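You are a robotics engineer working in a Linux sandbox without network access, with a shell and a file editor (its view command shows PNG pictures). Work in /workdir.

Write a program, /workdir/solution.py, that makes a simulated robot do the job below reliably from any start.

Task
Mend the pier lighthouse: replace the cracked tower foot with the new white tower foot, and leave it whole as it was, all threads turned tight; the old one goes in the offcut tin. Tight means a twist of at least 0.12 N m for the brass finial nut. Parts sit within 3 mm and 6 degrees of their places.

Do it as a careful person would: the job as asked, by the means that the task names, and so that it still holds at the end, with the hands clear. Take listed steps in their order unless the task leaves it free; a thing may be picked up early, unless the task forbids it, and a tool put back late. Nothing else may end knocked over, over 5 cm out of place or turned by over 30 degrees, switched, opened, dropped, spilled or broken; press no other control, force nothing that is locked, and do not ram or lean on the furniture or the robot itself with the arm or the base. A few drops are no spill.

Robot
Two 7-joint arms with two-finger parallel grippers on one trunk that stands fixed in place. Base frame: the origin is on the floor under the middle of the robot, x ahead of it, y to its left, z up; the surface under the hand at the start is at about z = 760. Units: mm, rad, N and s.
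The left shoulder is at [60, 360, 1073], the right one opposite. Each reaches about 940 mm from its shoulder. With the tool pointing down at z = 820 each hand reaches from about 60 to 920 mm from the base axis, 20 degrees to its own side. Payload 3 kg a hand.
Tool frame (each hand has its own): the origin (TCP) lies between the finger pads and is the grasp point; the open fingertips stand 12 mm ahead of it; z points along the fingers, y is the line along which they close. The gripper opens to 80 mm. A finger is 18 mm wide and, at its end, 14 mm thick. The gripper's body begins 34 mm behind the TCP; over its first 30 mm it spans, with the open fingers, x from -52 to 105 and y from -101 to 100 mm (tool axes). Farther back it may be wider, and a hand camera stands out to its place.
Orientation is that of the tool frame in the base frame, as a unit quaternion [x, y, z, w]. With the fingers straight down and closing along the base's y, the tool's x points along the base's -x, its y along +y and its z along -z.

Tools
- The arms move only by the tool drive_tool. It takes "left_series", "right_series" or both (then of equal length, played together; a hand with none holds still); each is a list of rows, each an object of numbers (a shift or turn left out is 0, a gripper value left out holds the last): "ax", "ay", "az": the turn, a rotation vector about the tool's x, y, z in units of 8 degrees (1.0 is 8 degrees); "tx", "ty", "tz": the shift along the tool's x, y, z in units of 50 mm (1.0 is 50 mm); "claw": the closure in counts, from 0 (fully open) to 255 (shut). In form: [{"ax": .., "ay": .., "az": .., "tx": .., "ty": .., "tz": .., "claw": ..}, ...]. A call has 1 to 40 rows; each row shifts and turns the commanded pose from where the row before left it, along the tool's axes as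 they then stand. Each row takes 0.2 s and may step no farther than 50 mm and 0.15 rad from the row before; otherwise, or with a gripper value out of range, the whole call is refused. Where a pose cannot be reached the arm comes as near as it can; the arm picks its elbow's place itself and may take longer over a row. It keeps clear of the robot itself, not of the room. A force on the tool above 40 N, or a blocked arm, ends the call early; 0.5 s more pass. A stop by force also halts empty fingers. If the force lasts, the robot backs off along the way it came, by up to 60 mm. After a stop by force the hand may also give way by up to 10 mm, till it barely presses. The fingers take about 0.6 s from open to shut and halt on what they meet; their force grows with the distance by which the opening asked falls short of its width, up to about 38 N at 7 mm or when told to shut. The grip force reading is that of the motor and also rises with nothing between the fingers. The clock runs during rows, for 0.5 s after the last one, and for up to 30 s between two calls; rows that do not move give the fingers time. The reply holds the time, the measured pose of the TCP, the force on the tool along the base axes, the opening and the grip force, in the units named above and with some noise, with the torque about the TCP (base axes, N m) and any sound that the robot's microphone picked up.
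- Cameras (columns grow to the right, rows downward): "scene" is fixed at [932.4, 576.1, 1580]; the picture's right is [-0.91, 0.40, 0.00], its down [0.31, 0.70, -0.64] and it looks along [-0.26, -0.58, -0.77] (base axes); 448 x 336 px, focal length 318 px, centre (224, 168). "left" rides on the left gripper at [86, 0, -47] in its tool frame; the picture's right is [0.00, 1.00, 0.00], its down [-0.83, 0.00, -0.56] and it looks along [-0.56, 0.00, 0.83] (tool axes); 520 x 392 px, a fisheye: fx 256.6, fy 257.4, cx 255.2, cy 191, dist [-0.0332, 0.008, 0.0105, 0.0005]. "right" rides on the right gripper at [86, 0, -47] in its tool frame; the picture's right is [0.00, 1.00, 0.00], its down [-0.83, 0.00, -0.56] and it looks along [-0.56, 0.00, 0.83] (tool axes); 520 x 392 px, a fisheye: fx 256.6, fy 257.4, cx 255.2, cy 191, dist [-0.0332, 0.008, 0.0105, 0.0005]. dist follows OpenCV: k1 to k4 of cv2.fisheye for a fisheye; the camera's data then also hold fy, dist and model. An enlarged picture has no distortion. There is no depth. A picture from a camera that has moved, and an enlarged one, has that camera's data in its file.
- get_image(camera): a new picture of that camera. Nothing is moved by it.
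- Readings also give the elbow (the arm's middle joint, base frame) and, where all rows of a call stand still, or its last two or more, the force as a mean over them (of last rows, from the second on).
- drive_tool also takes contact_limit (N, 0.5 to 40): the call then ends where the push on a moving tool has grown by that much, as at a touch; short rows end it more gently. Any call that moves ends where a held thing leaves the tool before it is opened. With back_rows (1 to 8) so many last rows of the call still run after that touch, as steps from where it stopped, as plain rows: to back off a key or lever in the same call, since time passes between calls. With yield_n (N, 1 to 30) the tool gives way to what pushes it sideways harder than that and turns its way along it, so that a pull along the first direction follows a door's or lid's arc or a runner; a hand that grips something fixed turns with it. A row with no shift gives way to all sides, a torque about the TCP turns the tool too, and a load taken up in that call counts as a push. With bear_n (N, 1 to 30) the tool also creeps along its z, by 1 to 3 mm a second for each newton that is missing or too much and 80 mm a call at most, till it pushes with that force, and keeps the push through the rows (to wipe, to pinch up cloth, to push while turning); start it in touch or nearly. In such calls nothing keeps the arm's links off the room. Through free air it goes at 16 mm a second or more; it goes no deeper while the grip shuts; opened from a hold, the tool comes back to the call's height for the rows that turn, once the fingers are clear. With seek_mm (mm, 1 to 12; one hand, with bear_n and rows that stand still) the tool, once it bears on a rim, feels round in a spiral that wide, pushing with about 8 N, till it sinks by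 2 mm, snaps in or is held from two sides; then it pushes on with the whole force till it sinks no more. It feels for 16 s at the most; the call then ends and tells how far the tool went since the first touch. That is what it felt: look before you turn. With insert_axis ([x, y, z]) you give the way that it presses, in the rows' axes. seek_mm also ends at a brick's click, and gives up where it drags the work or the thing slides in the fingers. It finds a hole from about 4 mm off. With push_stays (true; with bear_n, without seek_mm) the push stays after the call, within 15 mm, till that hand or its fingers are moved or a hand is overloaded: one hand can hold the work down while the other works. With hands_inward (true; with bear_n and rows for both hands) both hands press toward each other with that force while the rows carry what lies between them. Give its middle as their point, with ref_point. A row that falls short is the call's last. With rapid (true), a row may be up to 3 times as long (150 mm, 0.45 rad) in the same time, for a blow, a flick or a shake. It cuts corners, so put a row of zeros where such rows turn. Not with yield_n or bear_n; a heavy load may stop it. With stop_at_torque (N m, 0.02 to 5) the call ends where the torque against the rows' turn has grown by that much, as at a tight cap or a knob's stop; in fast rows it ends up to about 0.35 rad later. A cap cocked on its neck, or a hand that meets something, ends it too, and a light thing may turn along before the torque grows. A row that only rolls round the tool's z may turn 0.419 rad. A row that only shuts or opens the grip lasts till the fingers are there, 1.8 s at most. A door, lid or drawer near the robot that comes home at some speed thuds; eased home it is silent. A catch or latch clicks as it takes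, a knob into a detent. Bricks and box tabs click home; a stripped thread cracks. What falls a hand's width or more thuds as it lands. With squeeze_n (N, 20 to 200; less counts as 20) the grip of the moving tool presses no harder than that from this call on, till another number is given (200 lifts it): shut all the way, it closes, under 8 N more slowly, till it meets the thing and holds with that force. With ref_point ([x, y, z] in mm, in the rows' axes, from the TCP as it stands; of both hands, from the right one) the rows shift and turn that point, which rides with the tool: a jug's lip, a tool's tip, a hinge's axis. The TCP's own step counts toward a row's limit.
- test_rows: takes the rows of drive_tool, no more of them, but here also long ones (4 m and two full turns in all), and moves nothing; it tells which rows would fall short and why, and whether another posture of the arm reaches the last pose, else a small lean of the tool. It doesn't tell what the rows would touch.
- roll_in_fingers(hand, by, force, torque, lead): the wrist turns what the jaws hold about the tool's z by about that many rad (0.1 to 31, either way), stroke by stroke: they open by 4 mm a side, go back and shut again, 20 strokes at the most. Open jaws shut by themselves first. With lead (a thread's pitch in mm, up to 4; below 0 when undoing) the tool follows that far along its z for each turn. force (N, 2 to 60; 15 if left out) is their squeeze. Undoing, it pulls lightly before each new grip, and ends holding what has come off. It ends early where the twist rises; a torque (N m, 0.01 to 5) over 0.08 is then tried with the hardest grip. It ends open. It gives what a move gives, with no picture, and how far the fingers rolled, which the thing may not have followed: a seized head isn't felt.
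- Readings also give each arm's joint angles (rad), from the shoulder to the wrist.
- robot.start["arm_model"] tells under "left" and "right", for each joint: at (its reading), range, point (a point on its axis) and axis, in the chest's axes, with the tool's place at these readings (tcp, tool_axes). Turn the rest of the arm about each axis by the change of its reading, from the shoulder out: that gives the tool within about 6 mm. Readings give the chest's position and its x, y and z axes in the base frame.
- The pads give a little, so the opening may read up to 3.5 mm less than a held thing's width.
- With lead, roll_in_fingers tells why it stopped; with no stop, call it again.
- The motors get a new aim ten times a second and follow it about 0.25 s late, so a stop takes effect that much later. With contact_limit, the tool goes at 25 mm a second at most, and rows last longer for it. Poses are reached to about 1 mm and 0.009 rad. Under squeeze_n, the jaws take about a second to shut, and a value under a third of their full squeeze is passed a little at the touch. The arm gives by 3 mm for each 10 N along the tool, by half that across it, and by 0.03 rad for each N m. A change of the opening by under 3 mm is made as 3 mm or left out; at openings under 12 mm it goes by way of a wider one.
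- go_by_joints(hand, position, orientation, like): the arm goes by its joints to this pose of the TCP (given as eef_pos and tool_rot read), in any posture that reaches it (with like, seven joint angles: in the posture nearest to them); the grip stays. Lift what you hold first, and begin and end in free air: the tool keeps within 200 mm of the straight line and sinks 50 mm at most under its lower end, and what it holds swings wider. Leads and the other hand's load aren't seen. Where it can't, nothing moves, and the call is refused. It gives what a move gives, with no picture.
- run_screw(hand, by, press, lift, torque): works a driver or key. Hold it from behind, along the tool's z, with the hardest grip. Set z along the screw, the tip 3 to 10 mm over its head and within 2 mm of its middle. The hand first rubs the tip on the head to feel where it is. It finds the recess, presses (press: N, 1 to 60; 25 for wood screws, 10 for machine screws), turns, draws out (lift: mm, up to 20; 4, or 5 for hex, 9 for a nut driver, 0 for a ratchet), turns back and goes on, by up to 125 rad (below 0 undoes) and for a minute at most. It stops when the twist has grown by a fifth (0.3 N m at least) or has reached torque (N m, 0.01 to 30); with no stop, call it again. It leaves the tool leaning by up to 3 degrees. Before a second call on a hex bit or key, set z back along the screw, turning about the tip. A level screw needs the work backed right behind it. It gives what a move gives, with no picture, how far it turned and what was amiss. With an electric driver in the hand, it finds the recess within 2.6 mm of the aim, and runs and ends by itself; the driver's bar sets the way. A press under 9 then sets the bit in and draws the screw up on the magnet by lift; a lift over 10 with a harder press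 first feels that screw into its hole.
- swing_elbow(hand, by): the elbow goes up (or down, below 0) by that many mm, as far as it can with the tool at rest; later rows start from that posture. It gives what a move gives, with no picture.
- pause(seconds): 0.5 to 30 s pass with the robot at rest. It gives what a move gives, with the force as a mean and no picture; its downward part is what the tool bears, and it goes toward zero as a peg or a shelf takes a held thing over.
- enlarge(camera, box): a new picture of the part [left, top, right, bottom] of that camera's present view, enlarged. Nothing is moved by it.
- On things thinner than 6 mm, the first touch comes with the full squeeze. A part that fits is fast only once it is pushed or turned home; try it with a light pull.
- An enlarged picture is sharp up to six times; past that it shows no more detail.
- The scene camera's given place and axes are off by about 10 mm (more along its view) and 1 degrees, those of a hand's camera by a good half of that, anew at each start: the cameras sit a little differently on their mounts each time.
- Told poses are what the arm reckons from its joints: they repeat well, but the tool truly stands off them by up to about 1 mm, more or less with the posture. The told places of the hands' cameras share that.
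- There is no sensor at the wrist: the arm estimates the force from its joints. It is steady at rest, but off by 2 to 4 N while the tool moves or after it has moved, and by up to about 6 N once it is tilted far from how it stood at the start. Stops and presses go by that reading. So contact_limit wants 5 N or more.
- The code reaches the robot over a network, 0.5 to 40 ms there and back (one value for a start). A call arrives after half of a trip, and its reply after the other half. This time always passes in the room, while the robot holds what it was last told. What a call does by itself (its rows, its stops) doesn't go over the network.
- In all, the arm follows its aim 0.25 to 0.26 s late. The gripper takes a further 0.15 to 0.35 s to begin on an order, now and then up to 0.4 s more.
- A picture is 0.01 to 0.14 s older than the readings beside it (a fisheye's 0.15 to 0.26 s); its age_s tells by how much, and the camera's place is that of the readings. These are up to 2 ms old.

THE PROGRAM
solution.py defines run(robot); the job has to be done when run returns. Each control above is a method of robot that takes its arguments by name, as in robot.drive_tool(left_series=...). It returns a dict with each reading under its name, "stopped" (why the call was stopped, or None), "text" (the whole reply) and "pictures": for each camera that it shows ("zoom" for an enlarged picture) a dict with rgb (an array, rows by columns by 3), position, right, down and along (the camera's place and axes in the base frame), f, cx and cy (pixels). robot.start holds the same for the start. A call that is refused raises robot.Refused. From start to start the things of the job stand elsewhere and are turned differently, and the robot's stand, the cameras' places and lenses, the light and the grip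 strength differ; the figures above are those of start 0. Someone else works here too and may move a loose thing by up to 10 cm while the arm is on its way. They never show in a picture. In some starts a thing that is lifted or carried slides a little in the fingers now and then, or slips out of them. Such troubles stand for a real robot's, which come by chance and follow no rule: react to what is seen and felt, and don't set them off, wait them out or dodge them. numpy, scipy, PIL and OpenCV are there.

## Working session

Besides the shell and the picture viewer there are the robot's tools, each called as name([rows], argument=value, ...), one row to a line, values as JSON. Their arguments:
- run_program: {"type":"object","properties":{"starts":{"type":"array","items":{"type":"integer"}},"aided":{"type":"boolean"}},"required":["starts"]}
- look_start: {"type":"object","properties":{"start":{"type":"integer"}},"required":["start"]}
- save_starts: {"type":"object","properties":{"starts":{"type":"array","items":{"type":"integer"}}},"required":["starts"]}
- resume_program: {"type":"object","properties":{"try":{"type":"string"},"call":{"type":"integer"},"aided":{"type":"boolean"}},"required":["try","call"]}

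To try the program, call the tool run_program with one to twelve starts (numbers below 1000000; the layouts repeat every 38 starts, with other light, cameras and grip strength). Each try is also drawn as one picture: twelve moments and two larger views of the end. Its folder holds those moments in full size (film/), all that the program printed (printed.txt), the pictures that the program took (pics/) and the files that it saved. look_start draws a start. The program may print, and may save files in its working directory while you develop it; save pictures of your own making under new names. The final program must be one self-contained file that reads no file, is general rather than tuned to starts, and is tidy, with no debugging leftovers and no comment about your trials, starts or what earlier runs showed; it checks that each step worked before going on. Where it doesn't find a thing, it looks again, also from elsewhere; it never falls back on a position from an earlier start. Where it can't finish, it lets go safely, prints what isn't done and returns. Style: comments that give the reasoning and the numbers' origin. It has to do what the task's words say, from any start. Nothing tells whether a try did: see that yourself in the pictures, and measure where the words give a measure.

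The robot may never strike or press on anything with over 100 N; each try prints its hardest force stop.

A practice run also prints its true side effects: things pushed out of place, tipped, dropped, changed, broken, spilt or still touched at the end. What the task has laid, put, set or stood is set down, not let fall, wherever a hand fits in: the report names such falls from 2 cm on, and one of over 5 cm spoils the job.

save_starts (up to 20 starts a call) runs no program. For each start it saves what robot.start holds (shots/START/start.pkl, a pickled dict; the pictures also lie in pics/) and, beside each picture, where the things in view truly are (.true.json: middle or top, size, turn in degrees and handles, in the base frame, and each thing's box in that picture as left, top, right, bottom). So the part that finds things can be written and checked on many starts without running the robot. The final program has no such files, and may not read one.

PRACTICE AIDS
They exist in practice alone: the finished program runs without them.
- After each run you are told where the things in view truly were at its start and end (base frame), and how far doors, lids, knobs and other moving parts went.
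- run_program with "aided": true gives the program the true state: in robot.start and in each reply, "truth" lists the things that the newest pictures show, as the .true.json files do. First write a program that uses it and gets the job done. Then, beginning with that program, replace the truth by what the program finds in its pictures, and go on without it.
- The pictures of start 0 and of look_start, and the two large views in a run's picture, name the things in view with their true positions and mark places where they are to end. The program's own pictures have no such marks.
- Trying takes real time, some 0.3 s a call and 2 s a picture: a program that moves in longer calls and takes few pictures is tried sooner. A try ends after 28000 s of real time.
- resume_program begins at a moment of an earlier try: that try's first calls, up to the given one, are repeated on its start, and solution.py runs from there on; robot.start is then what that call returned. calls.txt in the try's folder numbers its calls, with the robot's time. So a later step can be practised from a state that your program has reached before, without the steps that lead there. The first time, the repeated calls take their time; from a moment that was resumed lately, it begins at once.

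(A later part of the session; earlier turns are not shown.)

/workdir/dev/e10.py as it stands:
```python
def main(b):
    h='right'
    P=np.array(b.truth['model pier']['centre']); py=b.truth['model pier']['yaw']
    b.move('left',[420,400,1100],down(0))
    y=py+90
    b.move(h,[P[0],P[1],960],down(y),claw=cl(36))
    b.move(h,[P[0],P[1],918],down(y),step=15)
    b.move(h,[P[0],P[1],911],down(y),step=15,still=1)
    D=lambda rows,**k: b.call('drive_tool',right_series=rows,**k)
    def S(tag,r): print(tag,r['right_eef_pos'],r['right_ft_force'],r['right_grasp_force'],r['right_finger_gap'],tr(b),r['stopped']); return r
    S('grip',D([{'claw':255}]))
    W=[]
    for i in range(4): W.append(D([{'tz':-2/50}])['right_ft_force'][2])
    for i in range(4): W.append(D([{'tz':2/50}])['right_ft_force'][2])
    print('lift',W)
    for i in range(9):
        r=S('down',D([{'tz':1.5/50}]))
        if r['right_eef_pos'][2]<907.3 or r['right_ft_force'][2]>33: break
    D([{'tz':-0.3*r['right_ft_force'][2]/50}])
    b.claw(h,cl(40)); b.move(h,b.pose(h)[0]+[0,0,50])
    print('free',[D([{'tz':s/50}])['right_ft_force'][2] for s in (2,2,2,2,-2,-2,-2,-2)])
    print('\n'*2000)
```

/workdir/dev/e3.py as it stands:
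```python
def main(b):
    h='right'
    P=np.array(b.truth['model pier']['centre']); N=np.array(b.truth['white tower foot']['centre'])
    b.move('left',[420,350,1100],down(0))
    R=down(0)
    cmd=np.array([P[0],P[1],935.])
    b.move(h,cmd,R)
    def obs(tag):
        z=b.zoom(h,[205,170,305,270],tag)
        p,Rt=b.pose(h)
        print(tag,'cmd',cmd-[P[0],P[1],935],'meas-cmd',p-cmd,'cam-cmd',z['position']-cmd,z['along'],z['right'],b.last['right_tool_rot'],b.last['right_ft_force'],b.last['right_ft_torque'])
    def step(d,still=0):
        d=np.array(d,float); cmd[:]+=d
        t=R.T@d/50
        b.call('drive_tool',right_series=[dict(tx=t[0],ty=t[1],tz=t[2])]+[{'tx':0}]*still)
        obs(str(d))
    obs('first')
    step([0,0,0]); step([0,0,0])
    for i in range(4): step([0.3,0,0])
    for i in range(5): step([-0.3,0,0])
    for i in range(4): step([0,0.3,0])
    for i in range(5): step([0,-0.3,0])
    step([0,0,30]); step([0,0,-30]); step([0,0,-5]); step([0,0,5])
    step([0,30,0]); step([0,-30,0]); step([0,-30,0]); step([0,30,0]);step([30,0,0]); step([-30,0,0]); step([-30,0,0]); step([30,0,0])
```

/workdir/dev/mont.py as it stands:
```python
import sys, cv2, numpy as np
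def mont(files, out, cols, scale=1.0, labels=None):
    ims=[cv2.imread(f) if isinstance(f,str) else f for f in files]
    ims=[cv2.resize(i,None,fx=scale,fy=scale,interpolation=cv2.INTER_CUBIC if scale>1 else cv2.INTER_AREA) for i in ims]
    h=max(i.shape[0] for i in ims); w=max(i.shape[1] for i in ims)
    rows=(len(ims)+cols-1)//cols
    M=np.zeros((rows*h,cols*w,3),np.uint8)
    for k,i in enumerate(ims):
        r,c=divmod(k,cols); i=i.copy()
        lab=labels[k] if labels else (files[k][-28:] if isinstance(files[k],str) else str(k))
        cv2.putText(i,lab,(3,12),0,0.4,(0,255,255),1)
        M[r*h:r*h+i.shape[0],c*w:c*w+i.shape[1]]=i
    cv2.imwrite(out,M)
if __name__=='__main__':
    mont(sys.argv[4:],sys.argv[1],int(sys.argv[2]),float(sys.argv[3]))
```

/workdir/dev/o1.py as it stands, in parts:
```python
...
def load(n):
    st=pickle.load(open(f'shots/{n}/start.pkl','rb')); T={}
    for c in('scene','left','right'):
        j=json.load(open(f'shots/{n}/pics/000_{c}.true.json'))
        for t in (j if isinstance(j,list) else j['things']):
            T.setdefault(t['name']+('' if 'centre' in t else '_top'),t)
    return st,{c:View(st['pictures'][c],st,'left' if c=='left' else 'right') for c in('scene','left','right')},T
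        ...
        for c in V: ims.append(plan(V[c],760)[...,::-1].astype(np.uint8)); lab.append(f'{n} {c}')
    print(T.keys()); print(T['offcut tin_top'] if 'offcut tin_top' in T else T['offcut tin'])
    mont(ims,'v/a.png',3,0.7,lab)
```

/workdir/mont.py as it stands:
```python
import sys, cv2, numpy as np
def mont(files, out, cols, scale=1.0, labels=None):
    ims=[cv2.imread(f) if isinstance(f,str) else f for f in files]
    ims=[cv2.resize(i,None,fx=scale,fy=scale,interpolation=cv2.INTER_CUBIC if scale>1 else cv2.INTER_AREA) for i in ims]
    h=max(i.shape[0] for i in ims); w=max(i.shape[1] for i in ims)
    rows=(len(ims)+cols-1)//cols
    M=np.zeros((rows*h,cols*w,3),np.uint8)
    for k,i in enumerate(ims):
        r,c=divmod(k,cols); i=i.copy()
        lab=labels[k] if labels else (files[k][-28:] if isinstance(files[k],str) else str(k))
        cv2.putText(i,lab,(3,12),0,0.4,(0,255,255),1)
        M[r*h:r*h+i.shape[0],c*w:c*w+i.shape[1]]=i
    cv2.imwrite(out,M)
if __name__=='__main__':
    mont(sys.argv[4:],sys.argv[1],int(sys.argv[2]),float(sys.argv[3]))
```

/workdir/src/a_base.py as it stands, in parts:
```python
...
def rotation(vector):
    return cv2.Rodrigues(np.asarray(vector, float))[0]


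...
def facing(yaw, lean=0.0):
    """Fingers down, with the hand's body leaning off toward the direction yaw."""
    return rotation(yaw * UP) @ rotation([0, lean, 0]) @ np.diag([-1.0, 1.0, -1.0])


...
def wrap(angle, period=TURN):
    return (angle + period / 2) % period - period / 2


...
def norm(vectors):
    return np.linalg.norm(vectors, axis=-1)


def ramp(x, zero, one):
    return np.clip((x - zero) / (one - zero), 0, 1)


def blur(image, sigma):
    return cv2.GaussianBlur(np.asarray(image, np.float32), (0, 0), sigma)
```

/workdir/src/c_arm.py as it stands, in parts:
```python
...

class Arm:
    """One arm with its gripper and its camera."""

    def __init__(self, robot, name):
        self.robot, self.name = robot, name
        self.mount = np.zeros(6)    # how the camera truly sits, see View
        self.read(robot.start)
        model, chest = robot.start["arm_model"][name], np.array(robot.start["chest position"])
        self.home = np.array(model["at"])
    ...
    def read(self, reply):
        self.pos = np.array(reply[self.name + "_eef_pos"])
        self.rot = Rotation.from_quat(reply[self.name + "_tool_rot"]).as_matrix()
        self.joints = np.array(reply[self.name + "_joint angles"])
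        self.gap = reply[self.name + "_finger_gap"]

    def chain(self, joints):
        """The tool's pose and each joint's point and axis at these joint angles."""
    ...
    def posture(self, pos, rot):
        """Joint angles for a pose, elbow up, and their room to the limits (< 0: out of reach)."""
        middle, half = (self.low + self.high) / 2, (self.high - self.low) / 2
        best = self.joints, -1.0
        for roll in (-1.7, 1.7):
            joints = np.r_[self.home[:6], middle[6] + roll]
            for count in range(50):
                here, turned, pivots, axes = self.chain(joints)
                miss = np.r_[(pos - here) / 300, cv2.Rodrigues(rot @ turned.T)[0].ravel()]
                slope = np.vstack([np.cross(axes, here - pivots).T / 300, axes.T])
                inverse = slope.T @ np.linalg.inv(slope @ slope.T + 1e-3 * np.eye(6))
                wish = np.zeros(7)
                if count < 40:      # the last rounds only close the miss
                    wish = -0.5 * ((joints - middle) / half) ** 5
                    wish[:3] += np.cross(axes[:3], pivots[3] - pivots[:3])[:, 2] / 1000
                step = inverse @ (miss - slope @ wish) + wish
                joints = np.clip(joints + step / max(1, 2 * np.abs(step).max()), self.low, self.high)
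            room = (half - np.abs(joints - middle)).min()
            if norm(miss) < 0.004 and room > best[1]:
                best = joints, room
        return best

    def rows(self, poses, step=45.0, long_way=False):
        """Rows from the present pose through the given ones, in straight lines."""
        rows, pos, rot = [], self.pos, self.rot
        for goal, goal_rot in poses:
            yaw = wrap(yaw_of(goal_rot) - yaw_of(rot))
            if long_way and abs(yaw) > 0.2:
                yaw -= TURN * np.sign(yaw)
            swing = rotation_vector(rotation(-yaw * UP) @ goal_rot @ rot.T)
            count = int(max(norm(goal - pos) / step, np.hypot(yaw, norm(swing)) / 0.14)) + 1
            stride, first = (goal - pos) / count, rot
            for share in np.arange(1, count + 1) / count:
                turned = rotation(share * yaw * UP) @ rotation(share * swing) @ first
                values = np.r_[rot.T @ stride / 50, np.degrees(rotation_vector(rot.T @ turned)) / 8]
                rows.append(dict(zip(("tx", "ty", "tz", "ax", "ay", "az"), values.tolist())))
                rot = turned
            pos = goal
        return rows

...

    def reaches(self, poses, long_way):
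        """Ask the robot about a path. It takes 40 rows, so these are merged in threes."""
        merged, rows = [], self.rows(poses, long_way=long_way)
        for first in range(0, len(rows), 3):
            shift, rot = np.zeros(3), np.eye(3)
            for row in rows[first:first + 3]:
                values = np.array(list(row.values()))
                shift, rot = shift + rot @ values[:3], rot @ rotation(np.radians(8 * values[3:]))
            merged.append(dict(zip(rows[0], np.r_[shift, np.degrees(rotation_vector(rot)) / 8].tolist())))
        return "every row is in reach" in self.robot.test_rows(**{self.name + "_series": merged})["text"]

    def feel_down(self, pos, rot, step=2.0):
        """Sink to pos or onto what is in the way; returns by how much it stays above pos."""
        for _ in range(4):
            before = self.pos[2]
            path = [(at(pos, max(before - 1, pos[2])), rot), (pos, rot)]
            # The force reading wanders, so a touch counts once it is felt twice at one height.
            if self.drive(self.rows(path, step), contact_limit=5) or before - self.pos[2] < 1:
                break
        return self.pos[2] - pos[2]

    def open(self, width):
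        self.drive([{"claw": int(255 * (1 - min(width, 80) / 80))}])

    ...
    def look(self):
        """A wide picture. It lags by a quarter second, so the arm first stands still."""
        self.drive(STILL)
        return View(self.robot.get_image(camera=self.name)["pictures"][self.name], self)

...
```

```bash
cd /workdir && python3 - <<'E'
s=open('src/c_arm.py').read()
a=s.index('    def reaches(self'); b=s.index('    def feel_down')
s=s[:a]+'''    def reaches(self, poses, long_way):
        rows = self.rows(poses, 120.0, long_way, pace=0.3)
        return "every row is in reach" in self.robot.test_rows(**{self.name + "_series": rows})["text"]

'''+s[b:]
s=s.replace("def rows(self, poses, step=45.0, long_way=False):","def rows(self, poses, step=45.0, long_way=False, pace=0.14):").replace("np.hypot(yaw, norm(swing)) / 0.14","np.hypot(yaw, norm(swing)) / pace")
s=s.replace('''    def rows(self''','''    def wrist_balls(self, joints):
        """Balls (x, y, z, radius) that cover the wrist and the forearm, which bulges to one side."""
        _, _, pivots, axes = self.chain(joints)
        wrist, side, back = pivots[5], axes[5], -axes[4]
        return np.array([[*(wrist + aside * side + behind * back), 52]
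                         for aside, behind in ((0, 0), (40, 0), (80, 0), (70, 60), (55, 120), (0, 200))])

    def rows(self''',1)
s=s.replace('''class Arm:''','''def hand_balls(pos, rot, opening):
    """Balls (x, y, z, radius) that cover the fingers, the palm, the box on its back,
    the camera and the hand's neck; sizes as given and as the other hand's camera sees them."""
    balls = [(0, side * (opening / 2 + out), z, 10) for side in (-1, 1) for out, z in ((5, 4), (12, -20))]
    balls += [(x, y, z, 12) for x in (-12, 12) for y in range(-90, 91, 18) for z in (-45, -85)]
    balls += [(-44, y, z, 10) for y in (-8, 8) for z in (-53, -76)]
    balls += [(95, 0, -66, 24), (0, 0, -135, 65), (0, 0, -190, 50), (0, 0, -240, 50)]
    balls = np.array(balls, float)
    return np.c_[pos + balls[:, :3] @ rot.T, balls[:, 3]]


class Arm:''',1)
open('src/c_arm.py','w').write(s)
E
cat > src/b_vision.py <<'E'
# --------------------------------------------------------------------------- the parts

@dataclass(frozen=True)
class Part:
    """A turned part; sizes were measured on enlarged pictures."""
    name: str
    outline: tuple      # corners (radius, height) from its underside up
    seat: float         # its underside in the lighthouse, over the table
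    grip: float         # the TCP over its underside: the pads touch no other part
    width: float        # what the opening reads when it is held
    repeat: float       # it looks the same after this turn
    lean: float = LEAN

    @property
    def height(self):
        return self.outline[-1][1]

    @property
    def radius(self):
        return max(radius for radius, _ in self.outline)


FOOT_OUTLINE = ((22, 0), (22, 8), (21, 9), (18.5, 36))
OLD_FOOT = Part("cracked foot", FOOT_OUTLINE, 22, 30, 40.5, TURN / 6)
NEW_FOOT = Part("new foot", FOOT_OUTLINE, 22, 30, 40.5, TURN / 6)
TOWER_TOP = Part("red tower top", ((18.5, 0), (16, 30)), 58, 24, 33.5, TURN / 24)
GALLERY = Part("gallery", ((23, 0), (23, 9)), 88, 15.5, 45, TURN / 16)
LANTERN = Part("lantern", ((13, 0), (13, 8), (13, 24)), 97, 23, 25, TURN / 8)
ROOF = Part("roof", ((17, 0), (17, 8), (8, 15)), 121, 15.5, 33, TURN / 24)
NUT = Part("finial nut", ((10, 0), (10, 11), (3, 15), (1.3, 20)), 136, 13.5, 19, TURN / 20, 0.0)


# ------------------------------------------------------------------------ the pictures

class View:
    """A picture with its camera. A hand's camera sits a few mm off its given place:
    mount holds that shift and its turn (in 1/100 rad), both in the tool's axes."""

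    def __init__(self, picture, arm=None):
        self.lens, self.arm = picture, arm
        self.rgb = picture["rgb"].astype(np.float32)
        self.told_axes = Rotation.from_matrix(
            np.transpose([picture[axis] for axis in ("right", "down", "along")])).as_matrix()
        if arm:
            self.pos, self.rot, self.gap = arm.pos, arm.rot, arm.gap

    def camera(self):
        eye = np.array(self.lens["position"], float)
        if not self.arm:
            return eye, self.told_axes
        mount = self.arm.mount
        return eye + self.rot @ mount[:3], rotation(self.rot @ mount[3:] / 100) @ self.told_axes

    def project(self, points):
        (eye, axes), lens = self.camera(), self.lens
        x, y, z = np.moveaxis((points - eye) @ axes, -1, 0)
        if lens.get("model") == "fisheye":
            across = np.hypot(x, y) + 1e-9
            angle = np.arctan2(across, z)
            scale = angle * np.polyval([*lens["dist"][::-1], 1], angle ** 2) / across
        else:
            scale = 1 / np.maximum(z, 1)
        return np.stack([lens["cx"] + lens["f"] * x * scale,
                         lens["cy"] + lens.get("fy", lens["f"]) * y * scale], -1)

    def shows(self, points):
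        """Which points lie in the frame and aren't behind the camera's own fingers or palm."""
        pixels = self.project(points)
        shown = ((pixels > 3) & (pixels < np.array(self.rgb.shape[1::-1]) - 4)).all(-1)
        if self.arm:
            eye, way = (self.camera()[0] - self.pos) @ self.rot, (points - self.camera()[0]) @ self.rot
            inner, outer = self.gap / 2 - 2, self.gap / 2 + 30
            for box in (((-12, inner, -40), (12, outer, 14)), ((-12, -outer, -40), (12, -inner, 14)),
                        ((-26, -105, -100), (26, 105, -31))):
                crossings = (np.array(box) - eye) / (way[..., None, :] + 1e-9)
                shown &= crossings.min(-2).max(-1) > crossings.max(-2).min(-1).clip(None, 1) - 1e6 * (way[..., 0] > 0)
        return shown

    def colours(self, points):
        return sample(self.rgb, self.project(points))


def sample(image, pixels):
    """The image at a table of pixel places."""
    return cv2.remap(image, np.clip(pixels, -9, 999).astype(np.float32), None, cv2.INTER_LINEAR,
                     borderMode=cv2.BORDER_REPLICATE)


CELL = 2.0
PLAN = np.stack(np.meshgrid(np.arange(200, 1100, CELL), np.arange(-900, 900, CELL), indexing="ij"), -1)


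def plan_view(view, height):
    """The picture redrawn from above for one height over the table, and where it is valid."""
    points = np.dstack([PLAN, np.full(PLAN.shape[:2], TABLE + height)])
    return view.colours(points), view.shows(points)


def on_plan(layer, xy):
    cells = np.clip(((xy - PLAN[0, 0]) / CELL).round().astype(int), 0, np.array(layer.shape) - 1)
    return layer[cells[..., 0], cells[..., 1]]


def bare_table(view):
    """Where a picture shows bare table, its one big smooth patch, and how well it sees there."""
    rgb, shown = plan_view(view, 0)
    level = np.log(rgb + 15)
    rough = blur(np.abs(blur(level, 1) - blur(level, 4)).max(2), 2) > 0.028
    _, labels, stats, _ = cv2.connectedComponentsWithStats(rough.astype(np.uint8))
    rough &= stats[labels, cv2.CC_STAT_AREA] > 70       # smaller marks are the wood's own
    smooth = cv2.morphologyEx((shown & ~rough).astype(np.uint8), cv2.MORPH_OPEN, np.ones((5, 5)))
    _, labels = cv2.connectedComponents(smooth, connectivity=4)
    light = np.bincount(labels.ravel(), (rgb.mean(2) * smooth).ravel())
    eye = view.camera()[0]
    detail = view.lens["f"] * (eye[2] - TABLE) / (norm(PLAN - eye[:2]) ** 2 + (eye[2] - TABLE) ** 2)
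    return labels == light.argmax(), shown * detail ** 2


E
cat > src/d_plan.py <<'E'
# ----------------------------------------------------------------------------- the job

YAWS = np.arange(24) * TURN / 24


class Bench:
    """What is known to be on the table, and where a hand has room among it."""

    def __init__(self):
        self.axis, self.heading = None, None    # the rod's place and the pier's direction
        self.stack = [OLD_FOOT, TOWER_TOP, GALLERY, LANTERN, ROOF, NUT]
        self.places = {}                        # of the parts that stand on the table
        self.tin = None                         # x, y, direction
        self.bare_votes = self.all_votes = 0.0
        self.free = None                        # distance to the nearest thing; < 0 within things

    def note(self, view):
        bare, weight = bare_table(view)
        self.bare_votes, self.all_votes = self.bare_votes + bare * weight, self.all_votes + weight
        bare = (self.bare_votes > 0.6 * self.all_votes + 0.01).astype(np.uint8)
        outside, inside = (cv2.distanceTransform(mask, cv2.DIST_L2, 5) for mask in (bare, 1 - bare))
        self.free = CELL * (outside - inside)

    def posts(self, but):
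        """The known things as upright cylinders (x, y, radius, height)."""
        along = np.array([np.cos(self.heading), np.sin(self.heading)])
        posts = [(*self.axis, 24, 156)] + [(*(self.axis + step * along), 14, 24) for step in (-55, -35, 35, 55)]
        posts += [(*xy, part.radius, max(part.height, 16)) for part, xy in self.places.items() if part is not but]
        if self.tin is not None:
            posts += [(x, y, 2, TIN_HEIGHT) for x, y, _ in tin_rim(self.tin)[::4]]
        return np.array(posts)

    def crowding(self, balls, part, on_rod):
        """A cost for coming within 15 mm of known things, and a milder one for the others,
        which are taken to be the taller the wider they are."""
        posts, underside = self.posts(part)[int(on_rod):], balls[:, 2] - balls[:, 3] - TABLE
        beside = np.maximum(norm(balls[:, None, :2] - posts[:, :2]) - posts[:, 2], 0)
        above = np.maximum(balls[:, 2:3] - TABLE - posts[:, 3], 0)
        room = (np.hypot(beside, above) - balls[:, 3:]).min()
        guessed = np.clip(10 - 2 * on_plan(self.free, balls[:, :2]), 0, 110)
        return 20 * ramp(room, 15, -8) ** 2 + 3 * ramp(guessed - underside, 0, 40).max()

    def stance(self, arm, part, options, liked):
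        """The best of the options (cost, TCP, yaw) for holding a part, turning little from liked."""
        ranked, best = [], (np.inf, None, None)
        for cost, pos, yaw in options:
            on_rod = norm(pos[:2] - self.axis) < 10
            balls = hand_balls(pos, facing(yaw, part.lean), part.width + 14)
            cost += self.crowding(balls, part, on_rod) + 0.3 * abs(wrap(yaw - liked))
            ranked.append((cost, pos, yaw, on_rod))
        for cost, pos, yaw, on_rod in sorted(ranked, key=lambda option: option[0]):
            if cost > best[0] - 0.2:
                break
            joints, room = arm.posture(pos, facing(yaw, part.lean))
            if room > 0:
                room = min(room, arm.posture(at(pos, CLEAR), facing(yaw, part.lean))[1])
            cost += 4 * ramp(room, 0.4, 0) ** 2 + self.crowding(arm.wrist_balls(joints), part, on_rod)
            if room > 0 and cost < best[0]:
                best = cost, pos, yaw
        return best

    def free_spots(self, arms, near):
        """The best few (cost, place) to stand a part: on bare table, apart, and in easy reach."""
        spots = PLAN[::10, ::10].reshape(-1, 2)
        cost = 20 * ramp(on_plan(self.free, spots), 50, 10) ** 2 + norm(spots - near) / 250
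        for xy, apart in [(self.axis, 130)] + [(xy, 120 if part is NEW_FOOT else 70)
                                               for part, xy in self.places.items()]:
            cost += 20 * ramp(norm(spots - xy), apart, apart - 25) ** 2
        for arm in arms:
            cost += 10 * ramp(np.abs(norm(spots - arm.shoulder[:2]) - 550), 200, 350) ** 2
        return [(cost[index], spots[index]) for index in np.argsort(cost)[:20]]


E
cat > dev/p1.py <<'E'
import sys,time,pickle,json; sys.path.insert(0,'dev')
exec(''.join(open(f'src/{n}.py').read() for n in('a_base','b_vision','c_arm','d_plan')))
from mont import mont
TIN_HEIGHT=28
def tin_rim(t):
    p=np.array([(x,y,0) for x in np.linspace(-65,65,53) for y in(-45,45)]+[(x,y,0) for y in np.linspace(-45,45,37) for x in(-65,65)])[np.random.permutation(180)]
    return p@rotation(t[2]*UP).T+at(t,788)
class Rb: pass
def truth(n):
    T={}
    for c in('scene','left','right'):
        j=json.load(open(f'shots/{n}/pics/000_{c}.true.json'))
        for t in (j if isinstance(j,list) else j['things']): T.setdefault(t['name']+('' if 'centre' in t else '_top'),t)
    return T
ims=[]
for n in map(int,sys.argv[1:]):
    r=Rb(); r.start=pickle.load(open(f'shots/{n}/start.pkl','rb')); T=truth(n); t0=time.time()
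    A={h:Arm(r,h) for h in('left','right')}; arm=A['right']; B=Bench()
    for c,p in r.start['pictures'].items(): B.note(View(p,A.get(c)))
    t1=time.time()
    B.axis=np.array(T['model pier']['centre'][:2]); B.heading=np.radians(T['model pier']['yaw']); B.places[NEW_FOOT]=np.array(T['white tower foot']['centre'][:2])
    B.tin=np.r_[T['offcut tin_top']['top'][:2],np.radians(-96)]
    im=np.dstack([(B.free>0)*200]*3).astype(np.uint8)
    def px(p): return tuple(int(v) for v in ((p[:2]-PLAN[0,0])/CELL)[::-1])
    def rep(tag,b):
        if b[1] is None: return tag+' none'
        cv2.circle(im,px(b[1]),10,(0,0,255),2); cv2.line(im,px(b[1]),px(b[1][:2]+80*np.array([np.cos(b[2]),np.sin(b[2])])),(255,0,0),2); cv2.putText(im,tag,px(b[1]),0,0.5,(0,160,0),2)
        return '%s %.1f (%d,%d) %d'%(tag,b[0],*b[1][:2],np.degrees(wrap(b[2])))
    b=B.stance(arm,OLD_FOOT,[(0,at(B.axis,812),y) for y in YAWS],0); o=[rep('rod',b)]; y0=b[2]
    for p in (NUT,ROOF,LANTERN,GALLERY,TOWER_TOP):
        b=B.stance(arm,p,[(c,at(s,TABLE+p.grip),y) for c,s in B.free_spots([arm],B.axis) for y in YAWS],y0); o.append(rep(p.name[:3],b)); B.places[p]=b[1][:2]
    for a in A.values(): o.append(rep('tin'+a.name[0],B.stance(a,OLD_FOOT,[(0,at(B.tin,791),y) for y in YAWS],y0)))
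    o.append(rep('new',B.stance(arm,NEW_FOOT,[(0,at(B.places[NEW_FOOT],790),y) for y in YAWS],y0)))
    print(n,' | '.join(o),'%.1f %.1f'%(t1-t0,time.time()-t1)); ims.append(im)
mont(ims,'v/a.png',3,0.6,sys.argv[1:])
E
python3 dev/p1.py 0 17 37 1 2 3 8 16 22
```

```text
0 rod 3.3 (761,-169) -59 | fin 0.6 (740,-300) -59 | roo 0.8 (680,-360) -59 | lan 1.1 (640,-420) -59 | gal 3.1 (620,-500) -59 | red 2.3 (680,-280) -59 | tinl 11.6 (850,310) -104 | tinr none | new 0.9 (915,-247) -135 0.9 3.0
17 rod 3.4 (787,-186) -75 | fin 0.7 (720,-340) -75 | roo 1.0 (660,-380) -59 | lan 1.3 (620,-440) -59 | gal 2.5 (780,-40) 150 | red 2.4 (680,-120) -150 | tinl 12.9 (850,310) -104 | tinr none | new 3.5 (925,-277) -165 0.9 3.3
37 rod 3.4 (801,-138) -75 | fin 0.6 (720,-240) -75 | roo 0.9 (760,-300) -75 | lan 1.0 (660,-100) -120 | gal 1.2 (640,-400) -75 | red 1.2 (680,-300) -75 | tinl 12.7 (850,310) -104 | tinr none | new 8.5 (947,-214) -165 0.9 2.7
1 rod 2.7 (693,-62) -59 | fin 0.6 (700,-200) -59 | roo 0.7 (520,-100) -59 | lan 0.9 (680,-280) -59 | gal 0.9 (480,-160) -59 | red 1.0 (480,60) -59 | tinl none | tinr 3.4 (650,-560) 0 | new 2.5 (595,4) -135 0.8 1.5
2 rod 3.0 (436,-154) 0 | fin 0.6 (340,-60) 0 | roo 0.7 (600,-120) 0 | lan 0.7 (380,20) 0 | gal 0.7 (420,-320) -15 | red 0.8 (640,-180) 0 | tinl none | tinr 3.0 (600,-560) 0 | new 2.2 (509,-12) 59 0.8 1.2
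3 rod 3.0 (473,-147) 0 | fin 0.6 (360,-80) 0 | roo 0.7 (620,-220) 0 | lan 0.7 (400,-300) 0 | gal 0.7 (360,0) 0 | red 0.8 (420,40) 0 | tinl none | tinr 3.1 (600,-660) 0 | new 1.9 (561,-113) 15 0.7 1.3
8 rod 3.0 (569,-85) 0 | fin 0.6 (440,-60) 0 | roo 0.7 (700,-120) -29 | lan 0.6 (500,60) 0 | gal 0.7 (520,-260) 0 | red 0.8 (400,0) 0 | tinl none | tinr 3.9 (700,-560) 165 | new 3.5 (653,-5) 90 0.9 1.8
16 rod 3.0 (442,52) 0 | fin 0.6 (380,180) 0 | roo 0.7 (440,-100) -15 | lan 0.8 (520,-100) -15 | gal 0.9 (360,-60) -59 | red 1.0 (480,-160) -29 | tinl none | tinr 3.1 (650,-560) -15 | new 1.9 (542,31) -59 0.9 1.5
22 rod 2.3 (541,-105) -45 | fin 0.6 (680,-100) -45 | roo 0.6 (460,-220) -45 | lan 0.6 (660,-180) -45 | gal 0.7 (360,-140) -45 | red 0.7 (700,-20) -45 | tinl none | tinr 3.2 (650,-610) 0 | new 3.2 (574,-31) 0 0.8 1.4
```

View /workdir/v/a.png

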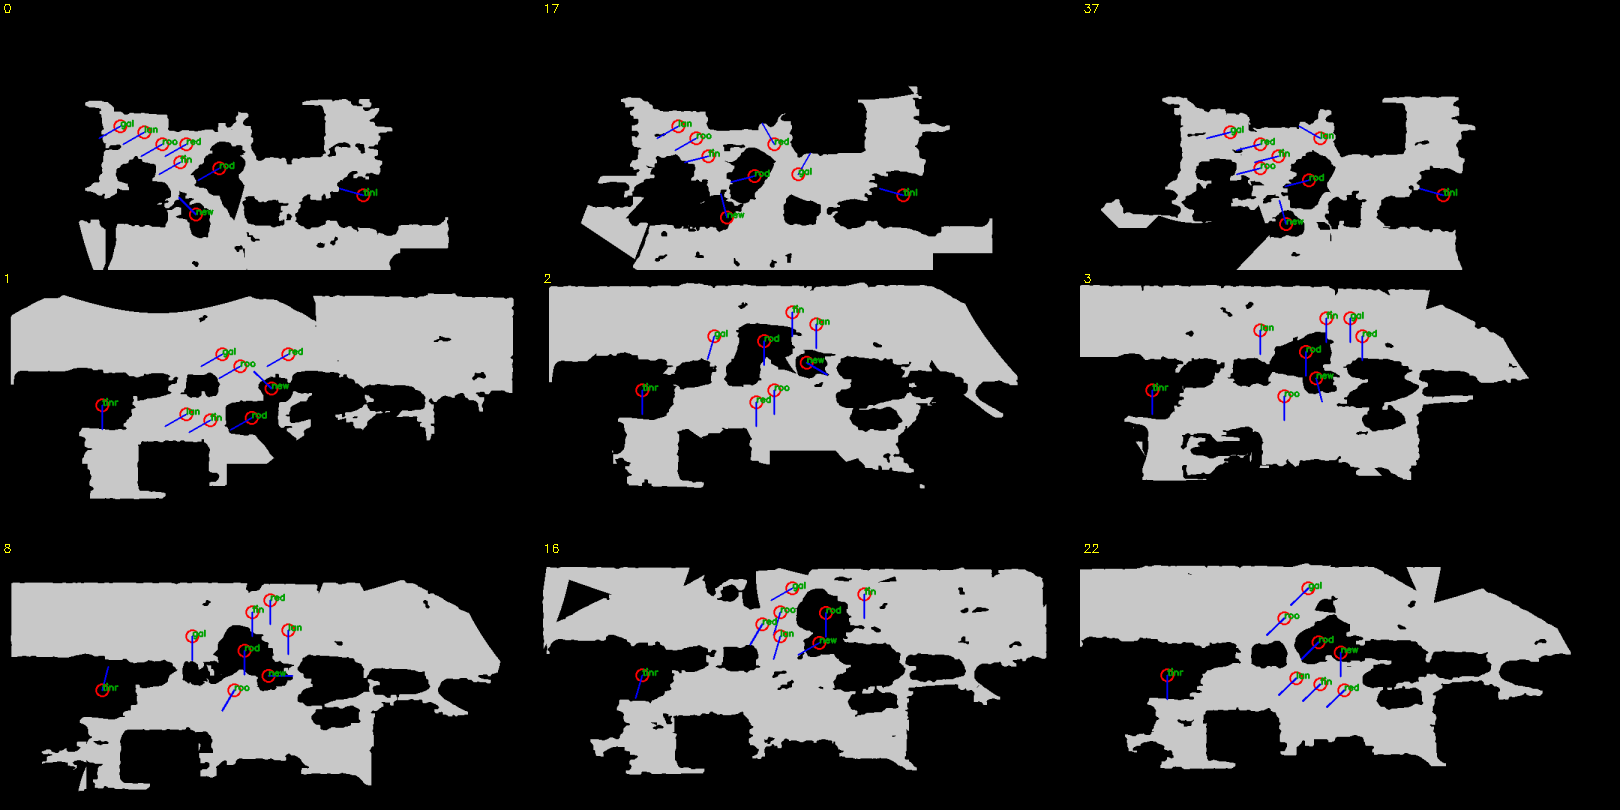

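```bash
cd /workdir && cat > dev/p2.py <<'E'
import sys,time,pickle,json; sys.path.insert(0,'dev')
exec(''.join(open(f'src/{n}.py').read() for n in('a_base','b_vision','c_arm','d_plan')))
np.set_printoptions(precision=2,suppress=True,linewidth=200)
class Rb: pass
r=Rb(); r.start=pickle.load(open(f'shots/0/start.pkl','rb'))
print(r.start['arm_model']['left']['range'])
for h,p in (('left',(850,310,791)),('right',(947,-214,790)),('right',(761,-169,812)),('right',(700,-60,812)),('right',(442,52,812)),('right',(393,-199,812))):
    a=Arm(r,h)
    for z in (p[2],970): print(h,p,np.array([a.posture(at(p,z),facing(y,LEAN))[1] for y in YAWS]))
E
python3 dev/p2.py
```

```text
[[-2.86234, 2.86234], [-1.72788, 1.72788], [-2.86234, 2.86234], [0.10472, 3.03687], [-2.86234, 2.86234], [-0.57596, 3.12414], [-3.64774, 2.07694]]
left (850, 310, 791) [-1.   -1.   -1.   -1.   -1.   -1.    0.3   0.57  0.67  0.72  0.65  0.51  0.41  0.64  0.72  0.7   0.63  0.49 -1.   -1.   -1.   -1.   -1.   -1.  ]
left (850, 310, 791) [-1.   -1.   -1.   -1.   -1.   -1.    0.65  0.73  0.63  0.5   0.42  0.75  0.7   0.81  1.02  1.03  0.94  0.8  -1.   -1.   -1.   -1.   -1.   -1.  ]
right (947, -214, 790) [-1.   -1.   -1.   -1.   -1.   -1.   -1.   -1.   -1.   -1.   -1.   -1.    0.15  0.13 -1.   -1.   -1.   -1.   -1.   -1.   -1.   -1.   -1.   -1.  ]
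right (947, -214, 790) [-1.   -1.   -1.   -1.   -1.   -1.   -1.   -1.   -1.   -1.    0.47  0.65  0.67  0.61  0.28  0.05 -1.   -1.   -1.   -1.   -1.   -1.   -1.   -1.  ]
right (761, -169, 812) [-1.   -1.   -1.   -1.   -1.   -1.    0.57  0.72  0.82  0.89  0.93  0.86  0.3   0.22  0.68  0.88  0.93  0.89  0.83  0.73  0.57 -1.   -1.   -1.  ]
right (761, -169, 812) [-1.   -1.   -1.   -1.   -1.   -1.    0.8   0.97  1.09  1.18  1.18  0.94  0.7   0.57  0.66  0.52  0.65  0.77  0.87  0.97  0.8  -1.   -1.   -1.  ]
right (700, -60, 812) [-1.   -1.   -1.   -1.   -1.   -1.    0.55  0.71  0.82  0.9   0.96  0.98  0.81  0.22  0.17  0.75  0.94  0.97  0.93  0.86  0.76  0.62 -1.   -1.  ]
right (700, -60, 812) [-1.   -1.   -1.   -1.   -1.   -1.    0.77  0.95  1.08  1.18  1.25  1.11  0.86  0.62  0.55  0.68  0.6   0.72  0.83  0.93  1.    0.84 -1.   -1.  ]
right (442, 52, 812) [0.97 0.91 0.87 0.86 0.87 0.9  0.95 1.01 1.08 1.05 0.95 0.86 0.81 0.8  0.17 0.2  0.39 0.71 0.82 0.84 0.91 1.01 1.1  1.03]
right (442, 52, 812) [1.22 1.15 1.1  1.08 1.09 1.13 1.19 1.27 1.17 1.03 0.9  0.79 0.67 0.65 0.33 0.54 0.61 0.67 0.68 0.75 0.85 0.97 1.12 1.26]
right (393, -199, 812) [ 0.73  0.76  0.77  0.75  0.71  0.65  0.58  0.5   0.42  0.35  0.31  0.07 -1.   -1.   -1.    0.24  0.26  0.28  0.32  0.38  0.45  0.53  0.61  0.68]
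right (393, -199, 812) [ 0.76  0.8   0.8   0.78  0.73  0.66  0.56  0.46  0.35  0.24  0.15  0.24  0.04 -1.    0.19  0.16  0.08  0.13  0.21  0.31  0.42  0.52  0.62  0.7 ]
```

```bash
cd /workdir && python3 - <<'E'
s=open('src/d_plan.py').read()
a=s.index('    def crowding'); b=s.index('    def free_spots')
s=s[:a]+'''    def crowding(self, balls, part, pos):
        """A cost for coming within 15 mm of known things, and a milder one for the others,
        which are taken to be the taller the wider they are."""
        posts, underside = self.posts(part), balls[:, 2] - balls[:, 3] - TABLE
        if norm(pos[:2] - self.axis) < 10:      # working on the tower itself
            posts = posts[1:]
        beside = np.maximum(norm(balls[:, None, :2] - posts[:, :2]) - posts[:, 2], 0)
        above = np.maximum(balls[:, 2:3] - TABLE - posts[:, 3], 0)
        room = (np.hypot(beside, above) - balls[:, 3:]).min()
        unknown = (beside.min(1) > 45) & (norm(balls[:, :2] - pos[:2]) > 45)
        guessed = np.clip(10 - 2 * on_plan(self.free, balls[:, :2]), 0, 110) * unknown
        return 20 * ramp(room, 15, -8) ** 2 + 3 * ramp(guessed - underside, 0, 40).max()

    def stance(self, arm, part, options, liked):
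        """The best of the options (cost, TCP, yaw) for holding a part, turning little from liked."""
        ranked, best = [], (np.inf, None, None)
        for cost, pos, yaw in options:
            balls = hand_balls(pos, facing(yaw, part.lean), part.width + 14)
            ranked.append((cost + self.crowding(balls, part, pos) + 0.3 * abs(wrap(yaw - liked)), pos, yaw))
        for cost, pos, yaw in sorted(ranked, key=lambda option: option[0]):
            if cost > best[0] - 0.2:
                break
            joints, room = arm.posture(pos, facing(yaw, part.lean))
            if room > 0:
                room = min(room, arm.posture(at(pos, CLEAR), facing(yaw, part.lean))[1])
            cost += 4 * ramp(room, 0.6, 0) ** 2 + self.crowding(arm.wrist_balls(joints), part, pos)
            if room > 0 and cost < best[0]:
                best = cost, pos, yaw
        return best

'''+s[b:]
open('src/d_plan.py','w').write(s)
s=open('src/c_arm.py').read()
s=s.replace('''            room = (half - np.abs(joints - middle)).min()
''','''            # The elbow (joint 4) is straight at 0.47, well before its own limit.
            room = min((half - np.abs(joints - middle)).min(), abs(joints[3] - 0.47) + 0.05)
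''')
open('src/c_arm.py','w').write(s)
E
cat >> dev/p1.py <<'E'
for y in YAWS[6:18]:
    p=at(B.tin,791); print(int(np.degrees(y)),'%.1f %.1f'%(B.crowding(hand_balls(p,facing(y,LEAN),54),OLD_FOOT,p),B.crowding(A['left'].wrist_balls(A['left'].posture(p,facing(y,LEAN))[0]),OLD_FOOT,p)),end='; ')
E
python3 dev/p1.py 1 8 22 17 37 0
```

```text
1 rod 0.2 (693,-62) -45 | fin 0.6 (700,-200) -45 | roo 0.7 (520,-100) -45 | lan 0.9 (680,-280) -45 | gal 0.9 (480,40) -45 | red 0.9 (480,-160) -45 | tinl none | tinr 0.3 (650,-560) 0 | new 0.6 (595,4) -135 1.0 1.7
8 rod 0.1 (569,-85) -15 | fin 0.6 (440,-60) -15 | roo 0.6 (520,-220) -15 | lan 0.7 (540,60) 0 | gal 0.7 (700,-120) -45 | red 0.7 (400,-140) -15 | tinl none | tinr 1.0 (700,-560) -180 | new 0.7 (653,-5) 90 0.9 2.1
22 rod 0.0 (541,-105) 0 | fin 0.7 (480,-220) 0 | roo 0.6 (660,-160) -15 | lan 0.6 (420,0) 0 | gal 0.8 (380,-160) -15 | red 0.7 (460,60) 0 | tinl none | tinr 1.1 (650,-610) 0 | new 0.0 (574,-31) 0 0.9 2.4
17 rod 0.4 (787,-186) -75 | fin 0.7 (720,-340) -75 | roo 1.0 (660,-380) -59 | lan 1.3 (620,-440) -59 | gal 2.5 (780,-40) 150 | red 2.6 (680,-120) -150 | tinl 9.8 (850,310) -104 | tinr none | new 4.0 (925,-277) -180 1.0 3.2
37 rod 0.6 (801,-138) -75 | fin 0.6 (720,-240) -75 | roo 0.9 (760,-300) -75 | lan 1.0 (660,-100) -120 | gal 1.2 (640,-400) -75 | red 1.2 (680,-300) -75 | tinl 10.1 (850,310) -104 | tinr none | new 8.0 (947,-214) -165 0.9 2.6
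0 rod 0.4 (761,-169) -59 | fin 0.6 (740,-300) -59 | roo 0.8 (680,-360) -59 | lan 1.1 (640,-420) -59 | gal 3.1 (620,-500) -59 | red 2.3 (680,-280) -59 | tinl 9.5 (850,310) -104 | tinr none | new 1.0 (915,-247) -165 0.9 3.1
90 7.5 3.0; 105 6.6 3.0; 119 5.9 22.0; 135 9.0 20.0; 150 2.5 20.4; 165 0.2 23.0; 180 0.1 23.0; 195 1.6 21.2; 210 5.7 20.4; 224 6.4 20.0; 239 6.6 15.1; 255 7.4 1.7; 
```

```bash
cd /workdir && cat >> dev/p1.py <<'E'
np.set_printoptions(precision=2,suppress=True,linewidth=200)
q,_=A['left'].posture(p,facing(np.pi,LEAN)); print(q); print(A['left'].wrist_balls(q)); print(A['left'].chain(q)[2])
E
python3 dev/p1.py 0
```

```text
0 rod 0.4 (761,-169) -59 | fin 0.6 (740,-300) -59 | roo 0.8 (680,-360) -59 | lan 1.1 (640,-420) -59 | gal 3.1 (620,-500) -59 | red 2.3 (680,-280) -59 | tinl 9.8 (850,310) -104 | tinr none | new 1.0 (915,-247) -165 0.9 3.2
90 7.4 3.0; 105 6.6 3.0; 119 6.2 22.0; 135 9.4 20.0; 150 2.1 20.4; 165 0.2 23.0; 180 0.1 23.0; 195 1.7 21.2; 210 6.0 20.4; 224 6.4 20.0; 239 6.6 15.1; 255 7.2 1.7; [ 0.11  1.05 -0.2   1.45 -0.86 -0.16 -2.16]
[[672.98 383.1  908.88  52.  ]
 [697.27 405.39 931.53  52.  ]
 [721.56 427.69 954.19  52.  ]
 [751.95 430.11 901.55  52.  ]
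 [779.31 429.74 846.08  52.  ]
 [794.53 409.75 752.31  52.  ]]
[[  60.    360.   1072.8 ]
 [  60.    360.   1072.8 ]
 [ 332.17  329.34 1230.32]
 [ 374.1   341.34 1160.3 ]
 [ 672.98  383.1   908.88]
 [ 672.98  383.1   908.88]
 [ 781.78  310.01  864.11]]
```

```bash
cd /workdir && sed -i 's/wrist, side, back = pivots\[5\], axes\[5\], -axes\[4\]/wrist, side = pivots[5], axes[5]\n        back = axes[4] * np.sign(axes[4] @ (pivots[3] - wrist))/' src/c_arm.py && cat > dev/p3.py <<'E'
import sys,time,pickle,json; sys.path.insert(0,'dev')
exec(''.join(open(f'src/{n}.py').read() for n in('a_base','b_vision','c_arm','d_plan')))
from mont import mont
class Rb: pass
ims=[]
def dr(v,A,reads):
    im=cv2.resize(v.rgb[...,::-1].astype(np.uint8),None,fx=1,fy=1)
    for a in A:
        q=np.array(reads[a.name+'_joint angles']); p,R,_,_=a.chain(q)
        for k,B in enumerate((a.wrist_balls(q),hand_balls(p,R,80)[-4:])):
            for b in B:
                d=(b[:3]-v.camera()[0])@v.camera()[1][:,2]
                if d>60: cv2.circle(im,tuple(int(x) for x in v.project(b[:3])),int(b[3]*v.lens['f']/d),[(0,0,255),(0,255,0)][k],1)
    ims.append(im)
for n in (0,2,3,8,16,20):
    r=Rb(); r.start=pickle.load(open(f'shots/{n}/start.pkl','rb')); A=[Arm(r,h) for h in('left','right')]
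    dr(View(r.start['pictures']['scene']),A,r.start)
print(A[0].axes.round(2).tolist(),A[1].axes.round(2).tolist())
L=pickle.load(open('runs/007_start6/log.pkl','rb')); r.start=L[0][1]; A=[Arm(r,h) for h in('left','right')]
for i in (7,14,17): dr(View(L[i][1]['pictures']['zoom']),A[:1],L[i][2])
mont(ims,'v/a.png',3,0.9)
E
python3 dev/p3.py
```

```text
[[0.0, 0.0, -1.0], [0.36, 0.93, 0.0], [-0.1, 0.04, -0.99], [0.44, 0.9, -0.01], [-0.87, 0.43, 0.25], [0.44, 0.9, 0.0], [-0.0, 0.0, 1.0]] [[0.0, 0.0, 1.0], [0.05, 1.0, 0.0], [-0.19, 0.01, 0.98], [0.05, 1.0, 0.0], [0.92, -0.05, -0.38], [0.05, 1.0, -0.0], [-0.0, -0.0, -1.0]]
```

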